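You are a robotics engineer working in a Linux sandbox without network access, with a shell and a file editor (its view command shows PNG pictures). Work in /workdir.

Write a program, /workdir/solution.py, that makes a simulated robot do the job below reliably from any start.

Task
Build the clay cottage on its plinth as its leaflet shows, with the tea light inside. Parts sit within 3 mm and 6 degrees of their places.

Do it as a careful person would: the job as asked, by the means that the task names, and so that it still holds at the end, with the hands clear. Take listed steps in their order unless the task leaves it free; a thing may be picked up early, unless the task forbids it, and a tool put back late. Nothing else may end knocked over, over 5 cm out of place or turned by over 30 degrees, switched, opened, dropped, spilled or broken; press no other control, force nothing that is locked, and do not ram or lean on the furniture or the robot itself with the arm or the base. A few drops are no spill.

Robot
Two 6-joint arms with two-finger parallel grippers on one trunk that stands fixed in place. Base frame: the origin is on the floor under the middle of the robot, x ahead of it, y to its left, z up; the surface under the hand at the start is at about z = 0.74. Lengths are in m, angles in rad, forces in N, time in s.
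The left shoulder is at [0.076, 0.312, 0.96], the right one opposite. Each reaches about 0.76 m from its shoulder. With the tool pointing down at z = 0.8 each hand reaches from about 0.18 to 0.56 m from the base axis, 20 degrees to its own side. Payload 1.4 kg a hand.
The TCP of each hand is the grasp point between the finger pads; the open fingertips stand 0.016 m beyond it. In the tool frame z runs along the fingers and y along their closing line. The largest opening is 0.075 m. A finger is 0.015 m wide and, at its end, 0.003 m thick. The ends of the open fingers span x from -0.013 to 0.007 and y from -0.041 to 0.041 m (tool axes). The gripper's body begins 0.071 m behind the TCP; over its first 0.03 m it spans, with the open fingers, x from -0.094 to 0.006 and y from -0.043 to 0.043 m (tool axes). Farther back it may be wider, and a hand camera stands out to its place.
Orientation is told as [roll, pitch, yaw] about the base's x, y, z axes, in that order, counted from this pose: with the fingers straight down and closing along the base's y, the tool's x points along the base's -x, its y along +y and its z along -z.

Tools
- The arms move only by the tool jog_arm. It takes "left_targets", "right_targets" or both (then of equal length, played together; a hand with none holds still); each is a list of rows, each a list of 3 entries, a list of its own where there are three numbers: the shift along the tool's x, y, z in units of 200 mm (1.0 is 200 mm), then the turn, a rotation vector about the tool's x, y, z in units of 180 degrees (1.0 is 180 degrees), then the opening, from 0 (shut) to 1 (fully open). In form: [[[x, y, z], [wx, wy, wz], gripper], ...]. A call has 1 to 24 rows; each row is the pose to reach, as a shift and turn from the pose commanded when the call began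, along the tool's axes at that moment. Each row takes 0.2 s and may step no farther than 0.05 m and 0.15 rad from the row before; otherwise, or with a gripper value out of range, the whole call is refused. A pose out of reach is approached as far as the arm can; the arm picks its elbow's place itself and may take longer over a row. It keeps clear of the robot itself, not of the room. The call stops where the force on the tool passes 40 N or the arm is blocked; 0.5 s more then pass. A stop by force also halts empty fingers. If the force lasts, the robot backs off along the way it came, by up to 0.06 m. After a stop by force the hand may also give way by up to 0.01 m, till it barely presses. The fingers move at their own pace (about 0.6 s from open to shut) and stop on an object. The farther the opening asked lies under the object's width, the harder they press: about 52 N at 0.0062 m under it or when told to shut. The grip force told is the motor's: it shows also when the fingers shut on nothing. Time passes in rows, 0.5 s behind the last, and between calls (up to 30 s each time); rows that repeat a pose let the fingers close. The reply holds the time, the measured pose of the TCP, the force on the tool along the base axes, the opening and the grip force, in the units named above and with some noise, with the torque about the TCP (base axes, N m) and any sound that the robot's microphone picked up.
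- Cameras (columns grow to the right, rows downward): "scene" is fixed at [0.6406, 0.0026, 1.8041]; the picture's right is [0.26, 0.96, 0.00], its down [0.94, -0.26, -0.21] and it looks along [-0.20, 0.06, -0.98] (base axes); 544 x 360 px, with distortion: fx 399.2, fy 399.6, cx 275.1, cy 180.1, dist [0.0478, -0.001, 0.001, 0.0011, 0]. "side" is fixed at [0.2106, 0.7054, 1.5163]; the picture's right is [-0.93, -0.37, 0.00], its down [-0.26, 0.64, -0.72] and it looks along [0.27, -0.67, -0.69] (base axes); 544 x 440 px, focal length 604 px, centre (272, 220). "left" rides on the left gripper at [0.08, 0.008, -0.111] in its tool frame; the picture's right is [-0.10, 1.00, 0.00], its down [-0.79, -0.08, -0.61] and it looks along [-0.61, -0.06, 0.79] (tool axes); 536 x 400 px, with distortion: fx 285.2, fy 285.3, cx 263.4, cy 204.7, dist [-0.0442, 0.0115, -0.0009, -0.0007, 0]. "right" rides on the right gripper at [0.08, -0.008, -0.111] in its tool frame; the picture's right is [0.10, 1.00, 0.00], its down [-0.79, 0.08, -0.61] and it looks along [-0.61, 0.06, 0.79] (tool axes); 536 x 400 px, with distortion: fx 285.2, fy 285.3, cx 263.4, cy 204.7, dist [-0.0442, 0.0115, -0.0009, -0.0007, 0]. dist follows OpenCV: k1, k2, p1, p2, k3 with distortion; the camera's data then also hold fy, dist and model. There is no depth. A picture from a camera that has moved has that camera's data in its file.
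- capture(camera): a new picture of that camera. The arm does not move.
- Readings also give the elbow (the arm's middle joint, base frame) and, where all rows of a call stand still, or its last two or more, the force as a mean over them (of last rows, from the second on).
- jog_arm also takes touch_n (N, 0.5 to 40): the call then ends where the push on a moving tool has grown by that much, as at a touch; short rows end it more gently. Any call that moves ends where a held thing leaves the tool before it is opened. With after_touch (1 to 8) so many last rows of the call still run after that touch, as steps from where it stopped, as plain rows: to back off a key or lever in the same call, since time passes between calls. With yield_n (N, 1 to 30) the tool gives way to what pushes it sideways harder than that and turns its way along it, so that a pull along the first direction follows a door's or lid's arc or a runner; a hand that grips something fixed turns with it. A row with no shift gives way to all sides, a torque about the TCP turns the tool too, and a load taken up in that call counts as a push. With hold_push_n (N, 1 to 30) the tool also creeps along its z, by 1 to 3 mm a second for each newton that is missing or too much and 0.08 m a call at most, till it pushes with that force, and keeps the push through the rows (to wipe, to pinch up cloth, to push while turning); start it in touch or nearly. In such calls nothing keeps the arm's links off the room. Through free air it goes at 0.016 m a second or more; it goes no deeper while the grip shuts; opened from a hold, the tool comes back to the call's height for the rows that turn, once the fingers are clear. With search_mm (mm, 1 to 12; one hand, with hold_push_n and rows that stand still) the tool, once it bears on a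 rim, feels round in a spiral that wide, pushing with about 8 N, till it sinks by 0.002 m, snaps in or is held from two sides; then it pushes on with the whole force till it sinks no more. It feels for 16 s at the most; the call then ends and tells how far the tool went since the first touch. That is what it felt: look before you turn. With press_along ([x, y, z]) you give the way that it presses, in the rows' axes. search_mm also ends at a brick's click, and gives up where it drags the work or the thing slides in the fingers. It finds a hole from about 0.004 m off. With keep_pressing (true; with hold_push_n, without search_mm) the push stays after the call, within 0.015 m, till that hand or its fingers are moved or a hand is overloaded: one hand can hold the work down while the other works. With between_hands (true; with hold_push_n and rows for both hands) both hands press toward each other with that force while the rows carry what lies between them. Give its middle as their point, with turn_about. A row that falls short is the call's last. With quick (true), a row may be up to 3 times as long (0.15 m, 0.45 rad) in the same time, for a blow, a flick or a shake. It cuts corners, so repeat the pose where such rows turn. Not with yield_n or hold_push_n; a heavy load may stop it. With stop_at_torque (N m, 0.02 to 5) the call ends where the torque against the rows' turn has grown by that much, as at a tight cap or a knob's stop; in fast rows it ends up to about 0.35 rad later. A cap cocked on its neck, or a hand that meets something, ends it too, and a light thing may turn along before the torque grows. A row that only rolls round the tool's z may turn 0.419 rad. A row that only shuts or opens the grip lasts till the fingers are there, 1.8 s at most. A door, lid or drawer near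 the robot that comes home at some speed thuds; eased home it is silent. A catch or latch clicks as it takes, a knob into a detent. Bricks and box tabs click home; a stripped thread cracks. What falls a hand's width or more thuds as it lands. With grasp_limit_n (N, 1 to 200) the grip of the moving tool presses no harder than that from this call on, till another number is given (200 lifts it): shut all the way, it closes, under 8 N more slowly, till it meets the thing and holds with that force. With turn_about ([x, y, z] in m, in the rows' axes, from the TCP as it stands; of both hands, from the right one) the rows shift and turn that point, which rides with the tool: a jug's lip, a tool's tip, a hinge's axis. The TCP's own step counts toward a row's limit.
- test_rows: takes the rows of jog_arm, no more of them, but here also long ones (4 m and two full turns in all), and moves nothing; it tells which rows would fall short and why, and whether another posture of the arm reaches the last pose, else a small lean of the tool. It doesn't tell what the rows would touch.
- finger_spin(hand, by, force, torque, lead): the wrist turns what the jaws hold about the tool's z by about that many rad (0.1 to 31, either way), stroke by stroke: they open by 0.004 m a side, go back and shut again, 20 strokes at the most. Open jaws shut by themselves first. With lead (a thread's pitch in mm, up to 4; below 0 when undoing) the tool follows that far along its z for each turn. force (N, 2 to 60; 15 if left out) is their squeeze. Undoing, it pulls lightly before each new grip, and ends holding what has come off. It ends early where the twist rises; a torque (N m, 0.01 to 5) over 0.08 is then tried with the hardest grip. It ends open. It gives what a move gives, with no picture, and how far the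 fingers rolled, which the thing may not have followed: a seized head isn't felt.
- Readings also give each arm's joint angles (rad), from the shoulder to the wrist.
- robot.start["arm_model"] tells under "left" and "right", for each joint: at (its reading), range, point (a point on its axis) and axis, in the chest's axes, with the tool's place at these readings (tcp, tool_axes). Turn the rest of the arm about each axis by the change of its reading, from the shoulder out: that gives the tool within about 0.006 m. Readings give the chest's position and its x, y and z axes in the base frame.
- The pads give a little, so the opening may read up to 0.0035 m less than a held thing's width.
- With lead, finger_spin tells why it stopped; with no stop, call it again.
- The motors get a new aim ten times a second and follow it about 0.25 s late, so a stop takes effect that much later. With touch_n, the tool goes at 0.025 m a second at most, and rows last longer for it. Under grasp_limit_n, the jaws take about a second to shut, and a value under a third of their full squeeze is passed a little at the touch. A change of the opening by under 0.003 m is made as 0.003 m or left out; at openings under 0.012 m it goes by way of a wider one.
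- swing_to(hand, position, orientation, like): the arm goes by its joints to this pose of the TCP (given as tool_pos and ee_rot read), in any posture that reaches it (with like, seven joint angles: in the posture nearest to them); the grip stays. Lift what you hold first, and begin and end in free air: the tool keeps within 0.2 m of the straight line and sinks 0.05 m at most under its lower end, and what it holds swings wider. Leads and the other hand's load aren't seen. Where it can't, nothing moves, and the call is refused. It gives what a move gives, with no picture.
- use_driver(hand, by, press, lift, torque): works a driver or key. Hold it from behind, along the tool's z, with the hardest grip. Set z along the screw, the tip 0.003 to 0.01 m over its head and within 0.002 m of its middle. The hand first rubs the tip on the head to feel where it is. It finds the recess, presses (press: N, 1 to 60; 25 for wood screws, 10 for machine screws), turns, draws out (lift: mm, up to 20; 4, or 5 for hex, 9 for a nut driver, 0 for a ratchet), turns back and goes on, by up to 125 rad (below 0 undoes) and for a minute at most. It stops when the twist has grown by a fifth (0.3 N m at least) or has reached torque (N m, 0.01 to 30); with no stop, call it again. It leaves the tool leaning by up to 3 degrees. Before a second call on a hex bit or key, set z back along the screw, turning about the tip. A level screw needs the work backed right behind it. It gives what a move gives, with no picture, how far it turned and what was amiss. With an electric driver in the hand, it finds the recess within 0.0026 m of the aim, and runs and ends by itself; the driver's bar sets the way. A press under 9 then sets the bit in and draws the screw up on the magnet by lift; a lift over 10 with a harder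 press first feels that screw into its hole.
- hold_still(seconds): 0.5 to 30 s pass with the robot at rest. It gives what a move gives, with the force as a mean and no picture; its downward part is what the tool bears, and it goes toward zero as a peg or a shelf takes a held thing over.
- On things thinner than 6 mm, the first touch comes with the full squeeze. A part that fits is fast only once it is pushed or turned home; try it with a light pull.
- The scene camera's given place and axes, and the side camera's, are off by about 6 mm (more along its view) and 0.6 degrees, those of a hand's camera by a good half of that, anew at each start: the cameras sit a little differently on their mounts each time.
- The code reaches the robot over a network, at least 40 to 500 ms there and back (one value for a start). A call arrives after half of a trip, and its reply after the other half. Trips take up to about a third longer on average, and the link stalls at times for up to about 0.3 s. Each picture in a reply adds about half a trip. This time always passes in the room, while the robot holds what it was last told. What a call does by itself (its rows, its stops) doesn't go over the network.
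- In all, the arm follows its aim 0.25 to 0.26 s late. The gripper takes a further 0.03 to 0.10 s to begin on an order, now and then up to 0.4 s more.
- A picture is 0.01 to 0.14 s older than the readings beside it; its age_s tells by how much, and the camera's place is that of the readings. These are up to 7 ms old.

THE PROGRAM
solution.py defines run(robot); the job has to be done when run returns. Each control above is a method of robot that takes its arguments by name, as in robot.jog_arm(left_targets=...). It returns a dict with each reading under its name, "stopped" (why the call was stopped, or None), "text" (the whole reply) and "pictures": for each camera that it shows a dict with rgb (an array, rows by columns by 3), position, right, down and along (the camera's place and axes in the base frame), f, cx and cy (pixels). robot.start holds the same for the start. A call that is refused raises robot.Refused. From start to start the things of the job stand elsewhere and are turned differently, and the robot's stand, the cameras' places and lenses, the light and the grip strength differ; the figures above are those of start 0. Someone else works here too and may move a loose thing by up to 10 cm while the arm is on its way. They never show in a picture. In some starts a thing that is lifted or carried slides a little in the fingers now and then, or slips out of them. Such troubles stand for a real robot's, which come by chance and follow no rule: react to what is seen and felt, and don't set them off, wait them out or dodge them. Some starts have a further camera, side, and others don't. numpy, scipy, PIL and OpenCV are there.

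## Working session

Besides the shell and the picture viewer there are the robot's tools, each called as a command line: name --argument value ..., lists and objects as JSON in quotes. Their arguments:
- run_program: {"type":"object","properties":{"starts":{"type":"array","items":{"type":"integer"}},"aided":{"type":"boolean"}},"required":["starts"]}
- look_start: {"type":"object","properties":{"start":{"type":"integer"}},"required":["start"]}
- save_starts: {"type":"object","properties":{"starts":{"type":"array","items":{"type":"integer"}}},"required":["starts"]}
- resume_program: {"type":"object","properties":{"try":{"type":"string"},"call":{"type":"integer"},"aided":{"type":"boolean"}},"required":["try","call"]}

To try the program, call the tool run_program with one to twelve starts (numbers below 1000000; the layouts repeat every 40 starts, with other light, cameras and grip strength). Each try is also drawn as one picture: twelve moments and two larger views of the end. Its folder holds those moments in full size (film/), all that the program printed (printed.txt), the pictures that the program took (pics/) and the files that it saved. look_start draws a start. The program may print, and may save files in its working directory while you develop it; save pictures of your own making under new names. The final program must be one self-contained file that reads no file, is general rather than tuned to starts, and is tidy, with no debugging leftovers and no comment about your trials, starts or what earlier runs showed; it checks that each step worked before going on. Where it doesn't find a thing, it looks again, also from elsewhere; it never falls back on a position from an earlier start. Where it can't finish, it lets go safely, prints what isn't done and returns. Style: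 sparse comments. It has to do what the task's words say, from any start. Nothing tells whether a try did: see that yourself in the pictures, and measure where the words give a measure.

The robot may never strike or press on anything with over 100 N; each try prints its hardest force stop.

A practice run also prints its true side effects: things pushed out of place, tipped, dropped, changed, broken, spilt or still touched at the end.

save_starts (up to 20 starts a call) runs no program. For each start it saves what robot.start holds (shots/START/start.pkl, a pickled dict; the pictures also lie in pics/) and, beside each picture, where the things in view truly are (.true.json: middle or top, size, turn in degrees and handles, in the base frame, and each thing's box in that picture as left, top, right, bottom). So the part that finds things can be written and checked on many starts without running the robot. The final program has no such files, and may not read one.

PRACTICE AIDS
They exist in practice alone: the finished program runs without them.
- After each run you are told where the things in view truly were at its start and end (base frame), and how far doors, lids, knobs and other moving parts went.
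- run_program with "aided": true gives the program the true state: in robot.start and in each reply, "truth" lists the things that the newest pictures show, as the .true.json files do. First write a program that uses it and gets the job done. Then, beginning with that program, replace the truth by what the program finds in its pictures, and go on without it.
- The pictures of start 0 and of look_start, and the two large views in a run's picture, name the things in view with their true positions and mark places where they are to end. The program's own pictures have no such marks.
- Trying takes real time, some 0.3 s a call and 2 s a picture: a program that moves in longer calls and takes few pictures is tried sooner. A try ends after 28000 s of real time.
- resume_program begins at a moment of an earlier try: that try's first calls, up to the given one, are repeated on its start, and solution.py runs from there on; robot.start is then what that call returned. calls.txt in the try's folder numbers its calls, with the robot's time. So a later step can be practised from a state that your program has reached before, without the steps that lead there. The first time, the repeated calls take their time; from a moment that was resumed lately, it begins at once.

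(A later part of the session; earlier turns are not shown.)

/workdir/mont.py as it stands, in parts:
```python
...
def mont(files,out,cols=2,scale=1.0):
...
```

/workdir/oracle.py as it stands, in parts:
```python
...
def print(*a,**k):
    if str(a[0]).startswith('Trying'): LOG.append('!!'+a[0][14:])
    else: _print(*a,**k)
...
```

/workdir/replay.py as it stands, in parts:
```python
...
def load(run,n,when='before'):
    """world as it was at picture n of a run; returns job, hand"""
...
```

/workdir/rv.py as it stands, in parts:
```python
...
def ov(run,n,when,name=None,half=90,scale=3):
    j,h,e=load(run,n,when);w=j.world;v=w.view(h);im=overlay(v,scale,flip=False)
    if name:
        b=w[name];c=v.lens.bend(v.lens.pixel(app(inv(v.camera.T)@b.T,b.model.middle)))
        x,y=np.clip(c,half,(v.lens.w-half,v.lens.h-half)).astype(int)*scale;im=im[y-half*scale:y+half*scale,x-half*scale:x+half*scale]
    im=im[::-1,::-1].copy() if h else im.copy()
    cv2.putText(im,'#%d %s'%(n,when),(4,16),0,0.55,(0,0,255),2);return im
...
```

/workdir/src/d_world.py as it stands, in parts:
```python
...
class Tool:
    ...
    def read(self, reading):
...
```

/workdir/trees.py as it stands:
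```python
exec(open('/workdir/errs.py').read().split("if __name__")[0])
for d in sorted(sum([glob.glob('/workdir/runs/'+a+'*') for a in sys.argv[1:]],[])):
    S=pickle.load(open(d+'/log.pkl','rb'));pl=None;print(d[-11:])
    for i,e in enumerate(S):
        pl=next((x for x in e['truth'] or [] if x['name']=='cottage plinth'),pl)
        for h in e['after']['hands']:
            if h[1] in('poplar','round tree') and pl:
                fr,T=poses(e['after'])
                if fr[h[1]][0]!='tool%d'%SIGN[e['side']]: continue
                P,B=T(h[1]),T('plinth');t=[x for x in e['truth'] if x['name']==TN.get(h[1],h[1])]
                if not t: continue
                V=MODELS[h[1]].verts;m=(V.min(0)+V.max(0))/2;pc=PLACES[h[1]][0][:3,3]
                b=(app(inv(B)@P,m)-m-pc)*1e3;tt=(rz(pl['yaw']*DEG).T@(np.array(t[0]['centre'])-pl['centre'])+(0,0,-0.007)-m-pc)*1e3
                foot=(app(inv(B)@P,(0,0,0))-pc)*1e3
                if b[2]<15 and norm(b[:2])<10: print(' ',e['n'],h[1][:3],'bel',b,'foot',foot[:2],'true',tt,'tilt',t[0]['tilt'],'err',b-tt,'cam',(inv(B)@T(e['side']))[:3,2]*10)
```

```bash
cd /workdir && cat src/e_view.py
```

```text
# ---------------------------------------------------------------- seeing

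# Per material: log(red / green) and log(blue / green) against white, and log brightness against the table top.
PALETTE = np.array([(-0.03, 0.04, -2.5, -0.5), (-0.09, -0.22, -0.3, 0.9), (0, 0, -0.1, 1.2), (0.11, -0.2, -0.2, 1.0),
                    (0.55, -0.22, -0.6, 0.9), (-0.5, 0.4, -1.2, 0.6), (0.3, -0.26, -1.2, 0.3), (-0.36, -0.29, -1.4, 0.2),
                    (-0.2, -0.6, -0.7, 0.8), (0.03, -0.04, -0.7, 0.6), (0.22, -0.55, -0.3, 1.0), (-0.01, -0.06, -0.4, 1.2), (-0.17, -0.04, -0.7, 0.4)])


class Match:
    """How well a body's model agrees with a picture."""

    def __init__(self, edges=0, worth=0.0, fit=0.0, pixels=0, fill=0.0):
        self.edges, self.worth, self.fit, self.pixels, self.fill = edges, worth, fit, pixels, fill

    @property
    def good(self):
        return self.edges >= 12 and self.fit > 0.55 and (self.fill > 0.4 or self.pixels < 30)

    @property
    def absent(self):
        return self.edges >= 40 and self.pixels > 150 and self.fit + self.fill / 2 < 0.85 and not self.good


def support(found):
    """The length of edges that agree, beyond what chance would give."""
    return sum(match.worth * (match.fit - 0.35) for match in found.values() if match.good)


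class Trace:
    """A body's edge samples in a picture. Twists are motions of the body along the camera's axes."""

    def __init__(self, view, body):
        self.view, self.body, self.twist, self.fit = view, body, np.zeros(6), 0.0
        i, self.normal, *self.sides, self.worth = view.outline(body)
        to_camera = inv(view.camera.T)
        self.X = app(to_camera @ body.T, body.model.points[i])
        self.uv = view.lens.pixel(self.X)
        self.D = adjoint(to_camera) @ (body.jacobian() - view.camera.jacobian())
        self.prior = self.D @ body.filter.P @ self.D.T
        J = self.motion(self.X)
        self.doubt = np.percentile(np.sqrt(((J @ self.prior) * J).sum(1).clip(0)), 90) if len(i) else 0
        self.reach = np.ceil(np.clip(3 * self.doubt + 1.5, 3, 45))

    def edges(self):
        offset, weight = self.view.crossings(self.uv, self.normal, self.reach, *self.sides)
        if self.body not in self.view.screens:
            weight = weight * ~self.view.lens.pick(self.view.hidden, self.uv[:, None] + offset[..., None] * self.normal[:, None])
        return offset, weight

    def motion(self, X):
        """How far, in pixels, a twist moves the samples along their normals."""
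        along = self.normal * self.view.lens.f
        g = np.c_[along / X[:, 2:], -(along * X[:, :2]).sum(1) / X[:, 2] ** 2]
        return np.c_[g, np.cross(X, g)]

    def expected(self):
        return ((self.view.lens.pixel(app(exp(self.twist), self.X)) - self.uv) * self.normal).sum(1)

    def votes(self, shifts, width):
        step = 1 + len(self.uv) // 200
        offset, weight, normal, worth = (values[::step] for values in (*self.edges, self.normal, self.worth))
        return (weight * np.exp(-0.5 * ((offset - (shifts @ normal.T)[..., None]) / width) ** 2)).max(2) @ worth * step

    def equations(self, width, expected=None):
        """The information and the pull of the edges that lie about where they are expected."""
        (offset, weight), now = self.edges, self.expected()
        odds = weight * np.exp(-0.5 * ((offset - (now if expected is None else expected)[:, None]) / width) ** 2)
        odds /= odds.sum(1, keepdims=True) + 0.08
        trust, J = odds.sum(1), self.motion(app(exp(self.twist), self.X))
        weighted = J.T * (trust * self.worth / (0.8 * width) ** 2)
        return weighted @ J, weighted @ ((odds * offset).sum(1) / trust.clip(1e-9) - now + J @ self.twist)

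    def softened(self, width, expected=None, coarse=False):
        """The same, allowing for the model's own errors."""
        information, pull = self.equations(width, expected)
        about = adjoint(pose(self.X.mean(0)))
        floor = about @ np.diag(np.square(spread(0.08, 0.08) * (1 + 3 * self.X[:, 2].mean()) * (4 if coarse else 1))) @ about.T
        soften = np.linalg.inv(np.eye(6) + information @ floor) / (6 if coarse else 1)
        return soften @ information, soften @ pull

    def judge(self, tolerance):
        offset, weight = self.edges
        self.fit = ((weight > 0.15) & (np.abs(offset - self.expected()[:, None]) < tolerance)).any(1) @ self.worth / self.worth.sum()
        if self.twist @ np.linalg.solve(self.prior + 1e-12 * np.eye(6), self.twist) > 45:
            self.fit = min(self.fit, 0.3)


class View:
    """One picture, and the bodies that are expected in it."""

    def __init__(self, camera, picture, bodies, screens):
        self.camera, self.bodies, self.screens = camera, bodies, screens
        self.lens = Lens(picture)
        self.image = picture['rgb'].astype(np.float32)
        self.grid = np.stack(np.meshgrid(np.arange(self.lens.w), np.arange(self.lens.h)), -1).astype(np.float32)
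        self.flat = cv2.GaussianBlur(self.lens.sample(self.image, self.grid), (0, 0), 0.7)
        self.found, self.shown, self.drawn = collections.defaultdict(Match), [], []
        self.refresh()
        self.balance()

    def refresh(self):
        """Draws the bodies anew if any of them has moved."""
        shown, to_camera = [b for b in self.bodies + self.screens if b.known], inv(self.camera.T)
        drawn = [to_camera @ b.T for b in shown]
        if shown == self.shown and np.allclose(drawn, self.drawn, atol=1e-6):
            return
        self.shown, self.drawn = shown, drawn
        self.near, self.item, self.face = draw(self.lens, [(b.model, T) for b, T in zip(self.shown, self.drawn)])
        self.farthest = cv2.erode(self.near, np.ones((3, 3)))
        self.mat = np.full(self.item.shape, -1, np.int8)
        self.shade = np.ones(self.item.shape, np.float32)
        self.areas = np.bincount(self.item.ravel() + 1, minlength=len(shown) + 1)[1:]
        for k in np.flatnonzero(self.areas):
            body, here = shown[k], self.item == k
            self.mat[here] = body.model.mats[self.face[here]]
            self.shade[here] = self.shading(body)[self.face[here]]
        self.hidden = cv2.dilate(np.uint8(self.mat == DARK), np.ones((7, 7))) > 0

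    @staticmethod
    def shading(body):
        return (0.7 + 0.3 * body.model.normals @ body.T[2, :3]) * np.where(body.model.sunk, 0.6, 1)

    def ground(self, uv, height):
        rays = self.lens.ray(uv) @ self.camera.T[:3, :3].T
        eye = self.camera.T[:3, 3]
        return eye + rays * ((height - eye[2]) / np.minimum(rays[..., 2:], -1e-6))

    @staticmethod
    def tones(rgb):
        level = np.log(rgb.clip(0) + 8)
        return np.stack([level[..., 0] - level[..., 1], level[..., 2] - level[..., 1], level.max(-1)], -1)

    def balance(self):
        """Takes the camera's colour cast and exposure from the bare table top."""
        x, y, _ = np.moveaxis(self.ground(self.grid[::4, ::4], TABLE), -1, 0)
        bare = (self.item[::4, ::4] < 0) & (x > 0.2) & (x < 0.8) & (np.abs(y) < 0.42)
        tones = self.tones(self.flat[::4, ::4][bare])
        cloth = getattr(self.camera, 'cloth', np.array([-0.14, -0.11, 5.0]))
        for width in 0.08, 0.06, 0.04, 0.04:
            weight = np.exp(-0.5 * (norm(tones[:, :2] - cloth[:2]) / width) ** 2) * (tones[:, 2] > 4.4) * (tones[:, 2] < 5.4)
            cloth = (weight @ tones + 50 * cloth) / (weight.sum() + 50)
        self.camera.cloth = cloth
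        self.neutral = np.float32(cloth - (*PALETTE[CLOTH, :2], 0))

    def balanced(self, rgb):
        """Tones without the cast, which itself fades in the highlights."""
        return self.tones(rgb) - self.neutral * (1 - ((rgb[..., 1:2] - 200) / 55).clip(0, 1) * np.float32((0.8, 0.8, 0)))

    def likeness(self, rgb, mat, lenient=1.0):
        """From 0 to 1, how much colours look like a material, be it pale with light or deep in shade."""
        tone, proto = self.balanced(rgb), np.float32(PALETTE[mat])
        hue, size = proto[..., :2], norm(proto[..., :2])
        depth = ((tone[..., :2] * hue).sum(-1) / (size ** 2 + 1e-6)).clip(0.65, 1.6)
        miss = norm(tone[..., :2] - depth[..., None] * hue) / (0.04 + 0.13 * size)
        stray = (tone[..., 2] - tone[..., 2].clip(proto[..., 2], proto[..., 3])) / 0.2
        glare = ((rgb.min(-1) - 225) / 20).clip(0, 1) * (size < 0.1) * (proto[..., 3] > 1)
        return np.maximum(np.exp(-0.5 * (miss ** 2 + (stray / lenient ** 2) ** 2) / lenient ** 2), glare)

    def outline(self, body):
        """The body's edge samples that should show, with the side on which its face lies and what lies beyond."""
        k = self.shown.index(body)
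        model, T, lens = body.model, self.drawn[k], self.lens
        X = app(T, model.points)
        front = ((model.normals @ T[:3, :3].T)[model.sides] * X[:, None]).sum(2) < 0
        uv = lens.pixel(X)
        along = lens.pixel(X + model.spacing * model.tangents @ T[:3, :3].T) - uv
        length = norm(along).clip(1e-9)
        normal = np.c_[along[:, 1], -along[:, 0]] / length[:, None] * np.where(front[:, :1], 1, -1)
        face = np.where(front[:, 0], model.sides[:, 0], model.sides[:, 1])
        ok = (front[:, 0] != front[:, 1]) | (front.all(1) & model.sharp)
        ok &= lens.inside(uv, 5) & (X[:, 2] > 0.02) & (length > 0.25 * model.spacing * lens.f[0] / X[:, 2].clip(0.02))
        ok &= lens.pick(self.farthest, uv) < 1 / (X[:, 2] * 0.985).clip(0.01)
        ok &= lens.pick(self.mat, uv + 1.6 * normal) == model.mats[face]
        beyond = lens.pick(self.mat, uv - 1.6 * normal)
        if body in self.screens:
            ok &= (beyond != DARK) & (model.points[:, 2] > -0.05) & (uv[:, 1] < 0.71 * lens.h)
        else:
            ok &= ~lens.pick(self.hidden, uv)
        contrast = np.log(self.shading(body)[face] / lens.pick(self.shade, uv - 1.6 * normal))
        crease = beyond == model.mats[face]
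        ok &= ~crease | (np.abs(contrast) > 0.2)
        i = np.flatnonzero(ok)
        return i, normal[i], model.mats[face[i]], beyond[i], contrast[i], np.minimum(length[i] / 6, 1) * np.where(crease[i], 0.6, 1)

    def crossings(self, uv, normal, reach, mat, beyond, contrast):
        """Along each normal: the offsets of the likeliest edges in the picture, and their weights."""
        steps = np.arange(-reach - 2.5, reach + 2.6, 0.5)
        lines = uv[:, None] + steps[:, None] * normal[:, None]
        profile = np.mean([self.lens.sample(self.image, lines + w * normal[:, None, ::-1] * (1, -1)) for w in (-1.2, 0, 1.2)], 0)
        slope = gaussian_filter1d(profile, 1.3, axis=1, order=1) * 2
        strength = norm(slope)
        peak = np.zeros_like(strength)
        peak[:, 4:-4] = strength[:, 4:-4] * (strength[:, 4:-4] > strength[:, 3:-5]) * (strength[:, 4:-4] >= strength[:, 5:-3])
        j = np.argsort(-peak, 1)[:, :3 + int(reach) // 5].clip(4, len(steps) - 5)
        row = np.arange(len(uv))[:, None]
        a, b, c = strength[row, j - 1], strength[row, j], strength[row, j + 1]
        offset = steps[j] + 0.25 * ((a - c) / np.minimum(a - 2 * b + c, -1e-6)).clip(-2, 2)
        inner, outer = (self.likeness(profile[row, j + o], mat[:, None], 1.7) for o in (4, -4))
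        polarity = slope[row, j].sum(2) * np.sign(contrast)[:, None] > 0
        darker = profile[row, j + np.where(contrast > 0, -4, 4)[:, None]].max(2) < 0.6 * profile[row, j + np.where(contrast > 0, 4, -4)[:, None]].max(2)
        crease = polarity * np.maximum(inner, outer) * np.maximum(np.minimum(inner, outer), 0.7 * darker)
        border = inner * (1.05 - outer / (outer + inner + 1e-3) * 1.6).clip(0.1, 1)
        weight = np.where((mat == beyond)[:, None], crease, border) * ((peak[row, j] - 3) / 8).clip(0, 1)
        return offset, weight

    def align(self, traces, coarse=False):
        """Draws the models onto the picture's edges together. The filter is told of those that agree, which are returned."""
        filter, starts, widths = self.camera.filter, [None] * len(traces), [max(trace.doubt, 0.8) for trace in traces]
        if coarse:
            reach = max(trace.reach for trace in traces)
            shifts, width = np.array(list(itertools.product(np.linspace(-reach, reach, 21), repeat=2))), max(reach / 8, 1.5)
            shift = shifts[np.argmax(sum(trace.votes(shifts, width) for trace in traces) * np.exp(-0.1 * (norm(shifts) / reach) ** 2))]
            starts, widths = [trace.normal @ shift for trace in traces], [1.5 * width] * len(traces)
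        D = np.concatenate([trace.D for trace in traces])
        prior, finest = D @ filter.P @ D.T, 1.0 if coarse else 0.7
        for widths in np.geomspace(widths, finest, 9):
            informations, pulls = zip(*map(Trace.softened, traces, widths, starts))
            twists = prior @ np.linalg.solve(np.eye(len(D)) + block_diag(*informations) @ prior, np.concatenate(pulls))
            for trace, twist in zip(traces, twists.reshape(-1, 6)):
                trace.twist = twist
            starts = [None] * len(traces)
        for trace in traces:
            trace.judge(1.6 if coarse else 1.1)
        agreeing = [trace for trace in traces if trace.fit > (0.4 if coarse else 0.55)]
        if agreeing:
            informations, pulls = zip(*[trace.softened(finest, None, coarse) for trace in agreeing])
            filter.update(np.concatenate([trace.D for trace in agreeing]), block_diag(*informations), np.concatenate(pulls))
        return agreeing

    def fill(self, body):
        """How many pixels the body should cover, and the share of them that have its colours."""
        here = cv2.erode(np.uint8(self.item == self.shown.index(body)), np.ones((3, 3))) > 0
        rows, columns = np.nonzero(here & (~self.hidden | (body in self.screens)) & (self.shade > 0.5))
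        if not len(rows):
            return 0, 0.0
        few = np.s_[rows[::1 + len(rows) // 800], columns[::1 + len(rows) // 800]]
        return len(rows), np.mean(self.likeness(self.flat[few], self.mat[few], 1.5) > 0.25)

    def match(self, bodies):
        """Fits bodies to the picture: coarsely, one group after another, while their places are in doubt, then all at once."""
        before, rounds, drawn, lost = self.camera.filter.state(), collections.Counter(), set(), []
        while True:
            self.refresh()
            traces = [Trace(self, body) for body in bodies if body not in [trace.body for trace in lost] and self.pixels(body)]
            traces = [trace for trace in traces if len(trace.uv) >= 12]
            groups = collections.defaultdict(list)
            for trace in traces:
                if trace.reach > 7 and rounds[trace.body] < 2:
                    groups[trace.body.root].append(trace)
            if not groups:
                break
            group = max(groups.values(), key=lambda group: sum(trace.worth.sum() for trace in group))
            rounds.update(trace.body for trace in group)
            agreeing = self.align(group, coarse=True)
            drawn.update(trace.body for trace in agreeing)
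            lost += [] if agreeing else group
        if traces:
            self.align(traces)
        found = {trace.body: Match(len(trace.uv), trace.worth.sum(), trace.fit, *self.fill(trace.body)) for trace in traces + lost}
        misled = [body for body in drawn if body in found and not found[body].good]
        if misled:
            self.camera.filter.restore(before)
            found.update(self.match([body for body in bodies if body not in misled]))
        return found

    def explain(self, bodies, suspects, enough=0.8):
        """Fits bodies, and tries for each suspect that fits poorly the changes that are given for it, each with the proof that it needs."""
        filter = self.camera.filter
        before = filter.state()
        best, after = self.match(bodies), filter.state()
        for group, changes in suspects:
            kept, bar = before, 0
            for proof, change in changes:
                matches = [best[body] for body in group if body in best]
                worth = sum(match.worth for match in matches)
                if sum(match.edges for match in matches) < 20 or sum(match.worth * match.fit for match in matches) > enough * worth:
                    break
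                filter.restore(before)
                change()
                changed, found = filter.state(), self.match(bodies)
                needed = proof * max(0.12 * worth, 6)
                if support(found) - needed > support(best) - bar:
                    best, after, kept, bar = found, filter.state(), changed, needed
            before = kept
        filter.restore(after)
        self.found.update(best)

    def pixels(self, body):
        return self.areas[self.shown.index(body)] if body in self.shown else 0

    def cloth(self):
        red, blue, _ = np.moveaxis(self.balanced(self.flat), -1, 0)
        return (self.likeness(self.flat, CLOTH, 1.3) > 0.3) & (red < -0.11) & (red < blue - 0.06)

    def table_top(self):
        """The outline of the table, as far as the picture shows it."""
        _, labels, stats, _ = cv2.connectedComponentsWithStats(cv2.morphologyEx(np.uint8(self.cloth()), cv2.MORPH_OPEN, np.ones((3, 3))))
        areas = stats[1:, cv2.CC_STAT_AREA]
        rows, columns = np.nonzero(np.isin(labels, 1 + np.flatnonzero(areas > 0.08 * areas.max())))
        points = self.ground(np.c_[columns, rows], TABLE)[:, :2]
        points = points[norm(points) < 1.3]
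        return points[ConvexHull(points).vertices]

    def over(self, outline):
        """The pixels in which the inside of an outline on the table would show."""
        equations = ConvexHull(outline).equations
        coarse = (self.ground(self.grid[::2, ::2], TABLE)[..., :2] @ equations[:, :2].T + equations[:, 2]).max(-1) < 0
        return cv2.resize(np.uint8(coarse), None, fx=2, fy=2, interpolation=cv2.INTER_NEAREST)[:self.lens.h, :self.lens.w] > 0

    def search(self, group, attitudes, unseen, floor):
        """Tries a group of models in each attitude on each patch of its main colour. Returns the best score and pose."""
        model = group[0][0]
        main, pad = model.mats[0], 300
        mats = {mat for member, _ in group for mat in member.mats}
        like = {mat: self.likeness(self.flat, mat, 1.15 if mat == main else 1.6) for mat in mats}
        patches = cv2.morphologyEx(np.uint8((like[main] > 0.4) & ~unseen), cv2.MORPH_CLOSE, np.ones((3, 3)))
        level = np.log(self.flat.max(-1) + 8)
        like['sunk'] = ((cv2.dilate(level, np.ones((7, 7))) - level) / 0.5).clip(0, 1)
        like['around'] = 0.4 * like[main] + 0.5 * (1 - self.likeness(self.flat, CLOTH, 2)) * (self.item < 0)
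        like = {key: np.pad(np.float32(np.where(unseen, 0.3, image)), pad, constant_values=0.3) for key, image in like.items()}
        _, _, stats, centres = cv2.connectedComponentsWithStats(patches)
        to_camera, best = inv(self.camera.T), (0.0, None)
        for (_, _, width, height, area), centre in zip(stats[1:], centres[1:]):
            ground = floor(self.ground(centre, TABLE + 0.015))
            size = model.radius * self.lens.f[0] / app(to_camera, self.ground(centre, ground))[2]
            if not max(0.2 * size ** 2, 12) < area < 12 * size ** 2:
                continue
            reach = int(min(0.5 * size + 0.5 * max(max(width, height) - 2 * size, 0) + 3, 90))
            for R in attitudes:
                verts = model.verts @ R.T
                lift = ground - verts[:, 2].min()
                middle = pose(R=R) @ pose(model.middle * (1, 1, 0))
                middle[2, 3] = verts[:, 2].mean()
                T = pose(self.ground(centre, lift + middle[2, 3]) - middle[:3, 3], R)
                score, shift = self.correlate([(m, to_camera @ T @ local) for m, local in group], like, pad, reach)
                if score > best[0]:
                    uv = self.lens.pixel(app(to_camera, T[:3, 3]))
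                    best = score, pose(self.ground(uv + shift, T[2, 3]), R)
        return best

    def correlate(self, items, like, pad, reach):
        """The best shift of a drawing on the maps of likeness, and its score."""
        _, item, face = draw(self.lens, items)
        x, y, w, h = cv2.boundingRect(np.uint8(item >= 0))
        if np.sum(item >= 0) < 40:
            return 0.0, None
        rim = int(np.clip(0.06 * max(w, h), 4, 12))
        item, face = (np.pad(image[y:y + h, x:x + w], rim, constant_values=-1) for image in (item, face))
        mat, sunk = np.full(item.shape, -1), np.zeros(item.shape, bool)
        for k, (model, _) in enumerate(items):
            mat[item == k], sunk[item == k] = model.mats[face[item == k]], model.sunk[face[item == k]]
        masks = {'sunk': sunk, **{key: (mat == key) & ~sunk for key in np.unique(mat[mat >= 0])}}
        window = np.s_[y + pad - rim - reach:y + pad + h + rim + reach, x + pad - rim - reach:x + pad + w + rim + reach]

        def mean(key, mask):
            return cv2.matchTemplate(like[key][window], np.float32(mask), cv2.TM_CCORR) / max(mask.sum(), 1)

        weights = {key: np.sqrt(mask.sum()) * (0.4 if key == 'sunk' else 1) for key, mask in masks.items() if mask.sum() > 16}
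        score = sum(weight * mean(key, masks[key]) for key, weight in weights.items()) / max(sum(weights.values()), 1)
        inner, outer = (cv2.dilate(np.uint8(item >= 0), np.ones((2 * r + 1,) * 2)) for r in (1, rim))
        _, top, _, at = cv2.minMaxLoc(np.float32(score - mean('around', outer - inner)))
        return top, np.array(at) - reach

    def blobs(self, unseen, width):
        """Patches on the table of at least that width: their outlines, and the shares of white and of dark in them."""
        size = 2 * int(width / 2 * self.lens.f[0] / (self.camera.T[2, 3] - TABLE)) + 1
        other = np.uint8(~self.cloth() & ~unseen)
        other = cv2.morphologyEx(other, cv2.MORPH_CLOSE, np.ones((3, 3)))
        count, labels = cv2.connectedComponents(cv2.morphologyEx(other, cv2.MORPH_OPEN, cv2.getStructuringElement(cv2.MORPH_ELLIPSE, (size, size))))
        for k in range(1, count):
            rows, columns = np.nonzero(labels == k)
            points = np.float32(self.ground(np.c_[columns, rows], TABLE)[:, :2] / MM)
            outline = cv2.approxPolyDP(cv2.convexHull(points), 3, True)[:, 0]
            if len(outline) > 2:
                yield outline, *(np.mean(self.likeness(self.flat[rows, columns], mat, 1.5) > 0.4) for mat in (WHITE, DARK))

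    def leaflets(self, unseen):
        """Wedges for the leaflets, which lean back from a foot that faces the robot."""
        cloth = self.cloth()
        for outline, white, _ in self.blobs(unseen, 0.07):
            if white < 0.45 or cv2.contourArea(outline) < 6000:
                continue
            sides = np.roll(outline, -1, 0) - outline
            k = np.argmax(-sides[:, 1] * (sides[:, 1] / norm(sides)) ** 4)
            T = spot(*outline[k], TABLE / MM, np.arctan2(sides[k, 0], -sides[k, 1]) / DEG)
            x, y, _ = app(inv(T), np.c_[outline * MM, np.full(len(outline), TABLE)]).T / MM
            ends = np.array([y[x < 60].min(), y[x < 60].max()])
            beyond = self.lens.pixel(app(inv(self.camera.T) @ T, np.array([(10, ends[0] - 25, 0), (10, ends[1] + 25, 0)]) * MM))
            hidden = ~(self.lens.inside(beyond, 0) & self.lens.pick(cloth, beyond))
            ends += np.array([-1, 1]) * (10 + hidden * max(420 - np.ptp(ends), 0))
            yield Block(Model().plate([(0, 0), (200, 0), (146, 265), (140, 265)], np.ptp(ends), WHITE).done(100, 25), T @ spot(0, ends.mean(), 0))

    def clutter(self, unseen, width):
        """Blocks for whatever else stands on the table; dark and white things are taken for tall ones."""
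        return [Block(Model().prism(outline, 0, 75 if max(white, dark) > 0.4 else 35, CLOTH).done(100, 20), pose((0, 0, TABLE)))
                for outline, white, dark in self.blobs(unseen, width)]
```

```bash
cd /workdir && cat rv.py pv.py tr.py replay.py step.py cmp.py errs.py; python3 trees.py 025_start24 025_start30; python3 tr.py 025_start24 "round tree" 256 268;  python3 tr.py 025_start30 "round tree" 282 293
```

```text
# rv.py RUN out when n1 n2 ... : overlays of the believed state (before/after) on pictures, cropped round the focus part
exec(open('/workdir/replay.py').read())
def ov(run,n,when,name=None,half=90,scale=3):
    j,h,e=load(run,n,when);w=j.world;v=w.view(h);im=overlay(v,scale,flip=False)
    if name:
        b=w[name];c=v.lens.bend(v.lens.pixel(app(inv(v.camera.T)@b.T,b.model.middle)))
        x,y=np.clip(c,half,(v.lens.w-half,v.lens.h-half)).astype(int)*scale;im=im[y-half*scale:y+half*scale,x-half*scale:x+half*scale]
    im=im[::-1,::-1].copy() if h else im.copy()
    cv2.putText(im,'#%d %s'%(n,when),(4,16),0,0.55,(0,0,255),2);return im
if __name__=='__main__':
    run=glob.glob('/workdir/runs/'+sys.argv[1])[0].split('/')[-1]
    ims=[ov(run,int(n),sys.argv[3],sys.argv[4] if sys.argv[4]!='-' else None,scale=3 if sys.argv[4]!='-' else 2) for n in sys.argv[5:]]
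    mont(ims,sys.argv[2],3 if sys.argv[4]!='-' else 2)
# pv.py RUN out cols scale n1 n2 ... : montage of pictures (hand pictures turned upright)
import sys,glob,cv2
from mont import mont
run=glob.glob('/workdir/runs/'+sys.argv[1])[0]
fs=sorted(glob.glob(run+'/pics/*.png'),key=lambda f:(int(f.split('/')[-1].split('_')[0]),f));off=0 if len(glob.glob(run+'/pics/000_*.png'))==4 else 1
ims=[]
for n in sys.argv[5:]:
    f=fs[int(n)-off];im=cv2.imread(f)
    if 'left' in f or 'right' in f: im=im[::-1,::-1].copy()
    cv2.putText(im,'#'+n+f.split('_')[-1][0],(4,16),0,0.55,(0,0,255),2);ims.append(im)
mont(ims,sys.argv[2],int(sys.argv[3]),float(sys.argv[4]))
# tr.py RUN name from to : true centre of things over pictures
import pickle,sys,glob
S=pickle.load(open(glob.glob('/workdir/runs/'+sys.argv[1])[0]+'/log.pkl','rb'));last=None
for e in S:
    if int(sys.argv[3])<=e['n']<=int(sys.argv[4]):
        o=[(x['name'][:9],[round(v*1e3) for v in x['centre']],x['yaw'],x['tilt']) for x in e['truth'] or [] if any(k in x['name'] for k in sys.argv[2].split(','))]
        if o and o!=last: print(e['n'],*o);last=o
exec(open('/workdir/dev2.py').read())
for f in ['src/h_plan.py','src/i_job.py']: exec(compile(open('/workdir/'+f).read(),f,'exec'))
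class Rep(Still):
    def capture(s,camera): return {'pictures':{camera:s.pic}}
_logs={}
def picfile(run,n):
    fs=sorted(glob.glob(f'/workdir/runs/{run}/pics/*.png'),key=lambda f:(int(f.split('/')[-1].split('_')[0]),f))
    return fs[n-4+len([f for f in fs if '/000_' in f])]
def load(run,n,when='before'):
    """world as it was at picture n of a run; returns job, hand"""
    if run not in _logs: _logs[run]=pickle.load(open(f'/workdir/runs/{run}/log.pkl','rb'))
    e=[x for x in _logs[run] if x['n']==n][0];r=Rep(0);r.pic=loadpic(picfile(run,n))
    r.start['pictures']['scene']=loadpic(f'/workdir/runs/{run}/pics/000_scene.png')
    j=Job(r);w=j.world;st=e[when];w.filter.P=np.float64(e['before']['P']);w.top=st['top']
    tools={'tool%d'%h.s:h.tool for h in w.hands}
    for k,o in enumerate(w.filter.owners):
        if isinstance(o,Frame):
            p,l=st['frames'][o.name+str(k)];o.local=l;o.parent=None if p is None else tools.get(p) or w[p]
    for h,t,(op,held,cl) in zip(w.hands,st['tools'],st['hands']):
        vars(h.tool).update(t);h.opening=op;h.body.model=gripper_at(round(op*1e4));h.held=w[held] if held else None
        if cl is not None: h.camera.cloth=cl
    return j,{h.side:h for h in w.hands}.get(e['side']),e
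def wire(v,blocks,im,scale=2,col=(0,255,255),flip=True):
    if flip: im=im[::-1,::-1].copy()
    for b in blocks:
        V=app(inv(v.camera.T)@b.T,b.model.verts);uv=v.lens.bend(v.lens.pixel(V))
        for a,c in {tuple(x) for x in b.model.ends}:
            if min(V[a,2],V[c,2])>0.03: cv2.line(im,tuple(np.int32((uv[a]+.5)*scale)),tuple(np.int32((uv[c]+.5)*scale)),col,1,cv2.LINE_AA)
    return im[::-1,::-1].copy() if flip else im
exec(open('/workdir/replay.py').read())
def step(run,n,show=True):
    j,h,e=load(run,n,'before');w=j.world
    if show: im=overlay(w.view(h),2)
    T0=h.camera.T if h else None;L={t:t.local for t in w.things.values() if t.known};t0=time.time()
    v=w.look(h,[w[x] for x in e['focus'] if x])
    print(n,'%.2fs'%(time.time()-t0),'cam',(log(inv(T0)@h.camera.T)*[1e3,1e3,1e3,57,57,57]).round(1) if h else '',e['focus'])
    for t,m in v.found.items():
        d=log(inv(L[t])@t.local)*[1e3,1e3,1e3,57,57,57]
        print('%14s'%t.name,m.edges,'%.2f %.2f'%(m.fit,m.fill),d.round(1) if np.abs(d).max()>0.5 else '')
    return [im,overlay(v,2)] if show else []
if __name__=='__main__':
    mont(sum([step(glob.glob('/workdir/runs/'+sys.argv[1])[0].split('/')[-1],int(n)) for n in sys.argv[2:]],[]),'/tmp/a.png',2,0.8)
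# cmp.py RUN part from to : believed vs true centre of a part, in the plinth's frame (aided runs)
exec(open('/workdir/replay.py').read())
np.set_printoptions(precision=1,suppress=True,linewidth=200)
TN={'wall':'side wall','door':'clay door','fence':'clay fence','roof':'roof half','ridge':'roof ridge','poplar':'poplar tree','tea light':'battery tea light'}
run=glob.glob('/workdir/runs/'+sys.argv[1])[0].split('/')[-1];S=pickle.load(open(f'/workdir/runs/{run}/log.pkl','rb'));pl=None
for e in S:
    pl=next((x for x in e['truth'] or [] if x['name']=='cottage plinth'),pl)
    if not int(sys.argv[3])<=e['n']<=int(sys.argv[4]): continue
    j,h,_=load(run,e['n'],'after');w=j.world;p=w[sys.argv[2]]
    if not p.known: continue
    V=p.model.verts;c=app(p.T,(V.min(0)+V.max(0))/2);pc=app(w.plinth.T,(0,0,-0.007));R=w.plinth.T[:3,:3]
    t=[x for x in e['truth'] if x['name']==TN.get(p.kind,p.kind)]
    if not t: continue
    t=min(t,key=lambda x:norm(x['centre']-c));Rt=rz(pl['yaw']*DEG)
    b,tt=R.T@(c-pc)*1e3,Rt.T@(np.array(t['centre'])-pl['centre'])*1e3
    print(e['n'],e['side'][0],'believed',b,'tilt %.0f'%(np.arccos((R.T@p.T[:3,2])[2])/DEG),'true',tt,t['tilt'],'err',b-tt,'plinth err',(pc-pl['centre'])*1e3,'%.1f %.1f'%(heading(w.plinth.T)/DEG-pl['yaw'],np.arccos(R[2,2])/DEG))
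# errs.py RUNS : looks after which a part's believed centre (rel. plinth) is off the truth, or was moved much
exec(open('/workdir/replay.py').read())
np.set_printoptions(precision=1,suppress=True,linewidth=200)
TN={'wall':'side wall','door':'clay door','fence':'clay fence','roof':'roof half','ridge':'roof ridge','poplar':'poplar tree','tea light':'battery tea light'}
def poses(st):
    fr={k.rstrip('0123456789') if not k.startswith(('wall','roof')) else k[:6]:v for k,v in st['frames'].items()}
    def T(n):
        if n is None: return np.eye(4)
        if n.startswith('tool'): return st['tools'][n=='tool-1']['T']
        p,l=fr[n];P=T(p);return None if l is None or P is None else P@l
    return fr,T
def err(st,name,truth,pl):
    fr,T=poses(st);P,B=T(name),T('plinth');kind=name.rstrip(' 12')
    t=[x for x in truth if x['name']==TN.get(kind,kind)]
    if P is None or B is None or not t: return None
    V=MODELS[kind].verts;c=app(P,(V.min(0)+V.max(0))/2);t=min(t,key=lambda x:norm(x['centre']-c))
    return P[:3,:3].T@B[:3,:3]@(B[:3,:3].T@(c-app(B,(0,0,-0.007)))-rz(pl['yaw']*DEG).T@(np.array(t['centre'])-pl['centre']))*1e3
if __name__=='__main__':
  for d in sorted(sum([glob.glob('/workdir/runs/'+a+'*') for a in sys.argv[1:]],[])):
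    S=pickle.load(open(d+'/log.pkl','rb'));pl=None
    for e in S:
        pl=next((x for x in e['truth'] or [] if x['name']=='cottage plinth'),pl)
        for h in e['after']['hands']:
            if h[1] and pl:
                a,b=poses(e['before'])[0][h[1]][1],poses(e['after'])[0][h[1]][1];m=log(inv(a)@b)*[1e3,1e3,1e3,57,57,57]
                if norm(m[:3])>2.6 or norm(m[3:])>3: print(d[-11:],e['n'],h[1],'own' if poses(e['after'])[0][h[1]][0]=='tool%d'%SIGN[e['side']] else 'other',m,'err',err(e['before'],h[1],e['truth'],pl),err(e['after'],h[1],e['truth'],pl))
025_start24
  259 rou bel [ 1.   3.  12.1] foot [ 1.  -2.3] true [ 4.7  3.5 12. ] tilt 15 err [-3.7 -0.6  0.1] cam [-9.8 -1.1 -1.6]
  261 rou bel [-0.9  0.4  0.7] foot [-1.   0.3] true [2.7 1.1 1. ] tilt 6 err [-3.5 -0.7 -0.3] cam [-9.8 -0.8 -1.7]
  279 pop bel [-1.  -7.6 11.1] foot [-1.1  0.9] true [ 0.6 -7.  10. ] tilt 14 err [-1.6 -0.6  1.1] cam [ 9.2  0.4 -3.8]
  281 pop bel [-0.7  0.   0.6] foot [-0.9  0.2] true [0.8 0.2 0. ] tilt 1 err [-1.6 -0.2  0.6] cam [ 9.2 -0.5 -3.8]
025_start30
  267 pop bel [-3.6  5.7 12.3] foot [ 1.9 -0.9] true [-2.4  5.9 12. ] tilt 14 err [-1.2 -0.2  0.3] cam [-2.9 -6.  -7.5]
  269 pop bel [-0.2  0.6  0.9] foot [-0.1  0.5] true [0.3 1.3 0. ] tilt 0 err [-0.5 -0.7  0.9] cam [-4.1 -4.6 -7.9]
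  285 rou bel [ 0.6  3.4 13.1] foot [ 0.5 -1.9] true [ 5.6  3.2 13. ] tilt 15 err [-5.   0.1  0.1] cam [-9.9 -0.  -1.4]
  287 rou bel [-2.3  0.  -0.2] foot [-2.7  0. ] true [ 3.1 -0.2  0. ] tilt 7 err [-5.3  0.2 -0.2] cam [-9.9  0.4 -1.3]
256 ('round tre', [356, -32, 789], -122.0, 5)
258 ('round tre', [360, -34, 780], -123.0, 15)
260 ('round tre', [359, -31, 769], -121.0, 6)
262 ('round tre', [359, -31, 768], -121.0, 6)
282 ('round tre', [465, 148, 791], -99.0, 7)
284 ('round tre', [459, 149, 781], -100.0, 15)
286 ('round tre', [462, 146, 768], -99.0, 7)
```

```bash
cd /workdir && cat > t.py <<'E'
exec(open('/workdir/rv.py').read().split("if __name__")[0])
ims=[ov('025_start30',n,'after','round tree',half=70,scale=4) for n in (273,275,276,278,281,289)]+[ov('025_start24',n,'after','round tree',half=70,scale=4) for n in (250,256,262)]
mont(ims,'/tmp/a.png',3)
E
python3 t.py; cat fitpart.py kitpar.py | head -150; python3 - <<'E'
import json,glob
f=glob.glob('/workdir/shots/0/pics/*scene*true.json')[0]
for x in json.load(open(f)) if isinstance(json.load(open(f)),list) else json.load(open(f)).values():
    if 'tree' in str(x) or 'chim' in str(x): print(x)
E
```

```text
exec(open('/workdir/dev2.py').read())
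class Fix:
    known=True
    def __init__(s,name,T,model=None): s.name,s.T,s.model=name,T,model
def mkview(o):
    B={n:Fix(n,T.copy(),MODELS[n.rstrip(' 12')]) for n,T in o['bodies'].items() if n!='leaflet'}
    v=View(Fix('c',o['C']),o['pic'],list(B.values()),[Fix('g',T,gripper_at(round(w,4))) for T,w in o['hands']]);v.B=B;return v
def fitpart(name,build,par,free,views,sd=(1.5,2),damp=1.0,sched=((8,(4,3,2)),(5,(2,1.5,1)),(4,(1.5,1)),(3,(1,0.7)),(3,(1,0.7)))):
    for v in views: v.T0=v.B[name].T.copy()
    for R,sigs in sched:
        m=build(par).done(1.0);dV=[]
        for k in free:
            D=(np.array(build({**par,k:par[k]+0.01}).verts)-m.verts)/0.01;dV.append(D[m.ends[:,0]]*(1-m.share)+D[m.ends[:,1]]*m.share)
        dV=np.array(dV);H=np.eye(len(free))*damp;g=np.zeros(len(free));st=[]
        for v in views:
            b=v.B[name];b.model=m;v.render();i,n,mat,be,co,wo=v.outline(b)
            if len(i)<10: st.append((0,0));continue
            C=inv(v.camera.T);uv=v.lens.pixel(app(C@b.T,m.points[i]));off,w=v.crossings(uv,n,R,mat,be,co)
            L=np.diag(1/spread(*getattr(v,'sd',sd)))
            for sg in sigs:
                T=C@b.T;X=app(T,m.points[i]);e=off-((v.lens.pixel(X)-uv)*n).sum(1)[:,None];k=w*np.exp(-0.5*(e/sg)**2);k/=k.sum(1,keepdims=True)+0.08
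                W=k.sum(1);r=(k*e).sum(1)/W.clip(1e-9);J0=v.motion(X,n);J=J0@adjoint(T);sw=np.sqrt(W*wo)[:,None]/sg
                Jw=np.r_[J*sw,L];rw=np.r_[r*sw[:,0],L@log(inv(b.T)@v.T0)];x=np.linalg.lstsq(Jw,rw,rcond=None)[0];b.T=b.T@exp(x)
            A=np.r_[np.einsum('knc,nc->nk',dV[:,i],J0[:,:3]@T[:3,:3])*sw,np.zeros((6,len(free)))]
            A-=Jw@np.linalg.lstsq(Jw,A,rcond=None)[0];H+=A.T@A;g+=A.T@rw;st.append((W.mean(),np.sqrt((W*r*r).sum()/W.sum())))
        x=np.linalg.solve(H,g)
        for k,val in zip(free,x): par[k]+=val
    print(name,np.mean(st,0),', '.join('%s=%.2f(%.2f)'%(k,par[k],s) for k,s in zip(free,np.sqrt(np.diag(np.linalg.inv(H))))))
    m=build(par).done()
    for v in views: v.B[name].model=m
def crops(name,views,scale=3,size=130):
    out=[]
    for v in views:
        b=v.B[name];im=overlay(v,scale,False,[b]);x,y=np.int32(v.lens.bend(v.lens.pixel(app(inv(v.camera.T)@b.T,b.model.middle)))*scale);h=size*scale//2
        out.append(cv2.copyMakeBorder(im,600,600,600,600,cv2.BORDER_CONSTANT)[y+600-h:y+600+h,x+600-h:x+600+h][::-1,::-1].copy())
    return out
A=pickle.load(open('runs/010_start38/log.pkl','rb'))
def seen(o,name,dmax=0.3):
    X=app(inv(o['C'])@o['bodies'][name],MODELS[name.rstrip(' 12')].middle);l=Lens(o['pic']);return X[2]>0.05 and norm(X)<dmax and l.inside(l.pixel(X),10)
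DARK, LAWN, WHITE, WOOD, TILE, BLUE, BROWN, FIR, LIME, STONE, FLAME, CLOTH = range(12)
def ns(P): return type('P',(),P)
def panes(x,z,size,bar): return [slot(x+a*(size+bar)/2,z+b*(size+bar)/2,size,size) for a in (-1,1) for b in (-1,1)]
KP={
'gable':dict(w=38,h0=45,x1=46,h1=48,x2=52.3,h2=55.5,x3=47.5,h3=58.5,x4=44.5,h4=55,top=86.3,t=8,ar=10.5,a0=11,a1=38.8,oz=65,orr=5.5,pz=40.3,ps=11.8,pb=3),
'wall':dict(w=28,h=55,t=8,pz=32.5,ps=10,pb=2.5),
'door':dict(w=11,h=34,t=7,oz=34,orr=3.7),
'fence':dict(p=11,w=4,sh=29,tip=34,nz=25,s0=12,s1=20.5,t=7),
'roof':dict(hx=24.5,hy=44,z0=1,t=7.5,xf=13,xp=3,xb=-18,zp=23,w=20,p0=-17,p1=13,py=26),
'ridge':dict(hx=11,hy=44,z0=9,z1=21,kw=3.2,kl=26,hr=3.6),
'chimney':dict(pr=3.15,z0=8,br=8.7,z1=27,cr=9.5,z2=32,hr=5.35),
'poplar':dict(tr=4,z0=16,r0=7,z1=23,r1=12,z2=45,r2=12.4,z3=52,r3=11.3,z4=62,r4=8.7,r5=2.8,top=72),
'bush':dict(tr=4,z0=13.5,r0=10,z1=20,r1=15.8,z2=31.5,r2=16.2,z3=36.7,r3=15.3,r4=6.4,top=44),
'light':dict(r=19,h=17,fr=3.5,fz=25,top=36),
}
def gable(P,door):
    g=ns(P);holes=[[(-g.ar,g.a0),(g.ar,g.a0)]+arc(0,g.a1,g.ar,0,180,8),circle(0,g.oz,g.orr,14)] if door else panes(0,g.pz,g.ps,g.pb)
    return Model().plate(mirrored([(g.w,0),(g.w,g.h0),(g.x1,g.h1),(g.x2,g.h2),(g.x3,g.h3),(g.x4,g.h4),(0,g.top)]),g.t,WHITE,holes)
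def wall(P): g=ns(P);return Model().plate(box(-g.w,g.w,0,g.h),g.t,WHITE,panes(0,g.pz,g.ps,g.pb))
def door(P): g=ns(P);return Model().plate([(-g.w,0),(g.w,0)]+arc(0,g.h,g.w,0,180,10),g.t,BLUE,[circle(0,g.oz,g.orr,12)])
def fence(P):
    g=ns(P);top=[p for x in np.arange(2,-3,-1)*g.p for p in [(x+g.w,g.nz),(x+g.w,g.sh),(x,g.tip),(x-g.w,g.sh),(x-g.w,g.nz)]]
    return Model().plate([(-2*g.p-g.w,0),(2*g.p+g.w,0)]+top,g.t,BROWN,[box(x*g.p+g.w,(x+1)*g.p-g.w,g.s0,g.s1) for x in range(-2,2)])
def roof(P):
    g=ns(P);return Model().prism(box(-g.hx,g.hx,-g.hy,g.hy),g.z0,g.t,TILE).plate([(g.xb,g.t),(g.xf,g.t),(g.xp,g.zp)],g.w,WHITE).prism(box(g.p0,g.p1,-g.py,g.py),0,g.z0,TILE)
def ridge(P):
    g=ns(P);return Model().prism(box(-g.hx,g.hx,-g.hy,g.hy),g.z0,g.z1,TILE,pockets=[(circle(0,0,g.hr,14),8)]).prism(box(-g.kw,g.kw,-g.kl,g.kl),0,g.z0,TILE)
def peg(r,h): return [(r-1,0),(r,1.2),(r,h)]
def chimney(P):
    g=ns(P);return Model().lathe(peg(g.pr,g.z0),STONE,12).lathe([(g.br,g.z0),(g.br,g.z1)],STONE).lathe([(g.cr,g.z1),(g.cr,g.z2)],TILE,holes=[circle(0,0,g.hr)])
def poplar(P):
    g=ns(P);return Model().lathe(peg(g.tr,g.z0),BROWN,12).lathe([(g.r0,g.z0),(g.r1,g.z1),(g.r2,g.z2),(g.r3,g.z3),(g.r4,g.z4),(g.r5,g.top)],FIR)
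def bush(P):
    g=ns(P);return Model().lathe(peg(g.tr,g.z0),BROWN,12).lathe([(g.r0,g.z0),(g.r1,g.z1),(g.r2,g.z2),(g.r3,g.z3),(g.r4,g.top)],LIME,24)
def light(P):
    g=ns(P);return Model().lathe([(g.r,0),(g.r,g.h)],WHITE,32).lathe([(1.5,g.h),(g.fr,g.fz),(0.6,g.top)],FLAME,10)
[{'name': 'cottage plinth', 'centre': [0.441, 0.046, 0.747], 'size': [0.215, 0.136, 0.014], 'yaw': -8.0, 'tilt': 0, 'foot_top_z': [0.74, 0.754], 'box': [242, 149, 300, 232]}, {'name': 'doorway gable', 'centre': [0.599, 0.304, 0.789], 'size': [0.105, 0.008, 0.086], 'yaw': -88.0, 'tilt': 0, 'foot_top_z': [0.746, 0.833], 'box': [368, 210, 408, 226]}, {'name': 'window gable', 'centre': [0.601, 0.199, 0.789], 'size': [0.105, 0.008, 0.086], 'yaw': -88.0, 'tilt': 0, 'foot_top_z': [0.746, 0.832], 'box': [327, 222, 368, 237]}, {'name': 'side wall', 'centre': [0.544, 0.302, 0.773], 'size': [0.056, 0.008, 0.055], 'yaw': -88.0, 'tilt': 0, 'foot_top_z': [0.746, 0.801], 'box': [364, 192, 390, 204]}, {'name': 'side wall', 'centre': [0.547, 0.198, 0.773], 'size': [0.056, 0.008, 0.055], 'yaw': -88.0, 'tilt': 0, 'foot_top_z': [0.746, 0.801], 'box': [326, 204, 351, 216]}, {'name': 'clay door', 'centre': [0.492, 0.196, 0.768], 'size': [0.022, 0.007, 0.045], 'yaw': -88.0, 'tilt': 0, 'foot_top_z': [0.746, 0.791], 'box': [326, 187, 336, 195]}, {'name': 'clay fence', 'centre': [0.489, 0.3, 0.763], 'size': [0.052, 0.007, 0.034], 'yaw': -88.0, 'tilt': 0, 'foot_top_z': [0.746, 0.78], 'box': [358, 174, 380, 185]}, {'name': 'roof half', 'centre': [0.644, -0.097, 0.752], 'size': [0.049, 0.088, 0.023], 'yaw': -143.0, 'tilt': 0, 'foot_top_z': [0.74, 0.763], 'box': [220, 260, 257, 299]}, {'name': 'roof half', 'centre': [0.652, -0.275, 0.752], 'size': [0.049, 0.088, 0.023], 'yaw': -162.0, 'tilt': 0, 'foot_top_z': [0.74, 0.763], 'box':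 [150, 284, 191, 322]}, {'name': 'roof ridge', 'centre': [0.483, -0.181, 0.756], 'size': [0.022, 0.088, 0.021], 'yaw': -94.0, 'tilt': 0, 'foot_top_z': [0.746, 0.767], 'box': [183, 209, 198, 245]}, {'name': 'chimney', 'centre': [0.479, -0.228, 0.763], 'size': [0.019, 0.019, 0.032], 'yaw': -94.0, 'tilt': 0, 'foot_top_z': [0.747, 0.779], 'box': [167, 226, 176, 234]}, {'name': 'poplar tree', 'centre': [0.476, -0.273, 0.78], 'size': [0.025, 0.025, 0.072], 'yaw': -94.0, 'tilt': 0, 'foot_top_z': [0.744, 0.816], 'box': [146, 228, 159, 238]}, {'name': 'round tree', 'centre': [0.472, -0.318, 0.766], 'size': [0.033, 0.033, 0.044], 'yaw': -94.0, 'tilt': 0, 'foot_top_z': [0.744, 0.788], 'box': [128, 230, 143, 244]}, {'name': 'battery tea light', 'centre': [0.671, 0.309, 0.758], 'size': [0.038, 0.038, 0.036], 'yaw': -79.0, 'tilt': 0, 'foot_top_z': [0.74, 0.776], 'box': [385, 239, 402, 254]}, {'name': 'peg board', 'centre': [0.478, -0.248, 0.747], 'size': [0.19, 0.1, 0.015], 'yaw': -94.0, 'tilt': 0, 'foot_top_z': [0.74, 0.755], 'box': [127, 207, 205, 259]}, {'name': 'slotted board', 'centre': [0.545, 0.25, 0.747], 'size': [0.196, 0.146, 0.015], 'yaw': -88.0, 'tilt': 0, 'foot_top_z': [0.74, 0.755], 'box': [312, 170, 401, 244]}]
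```

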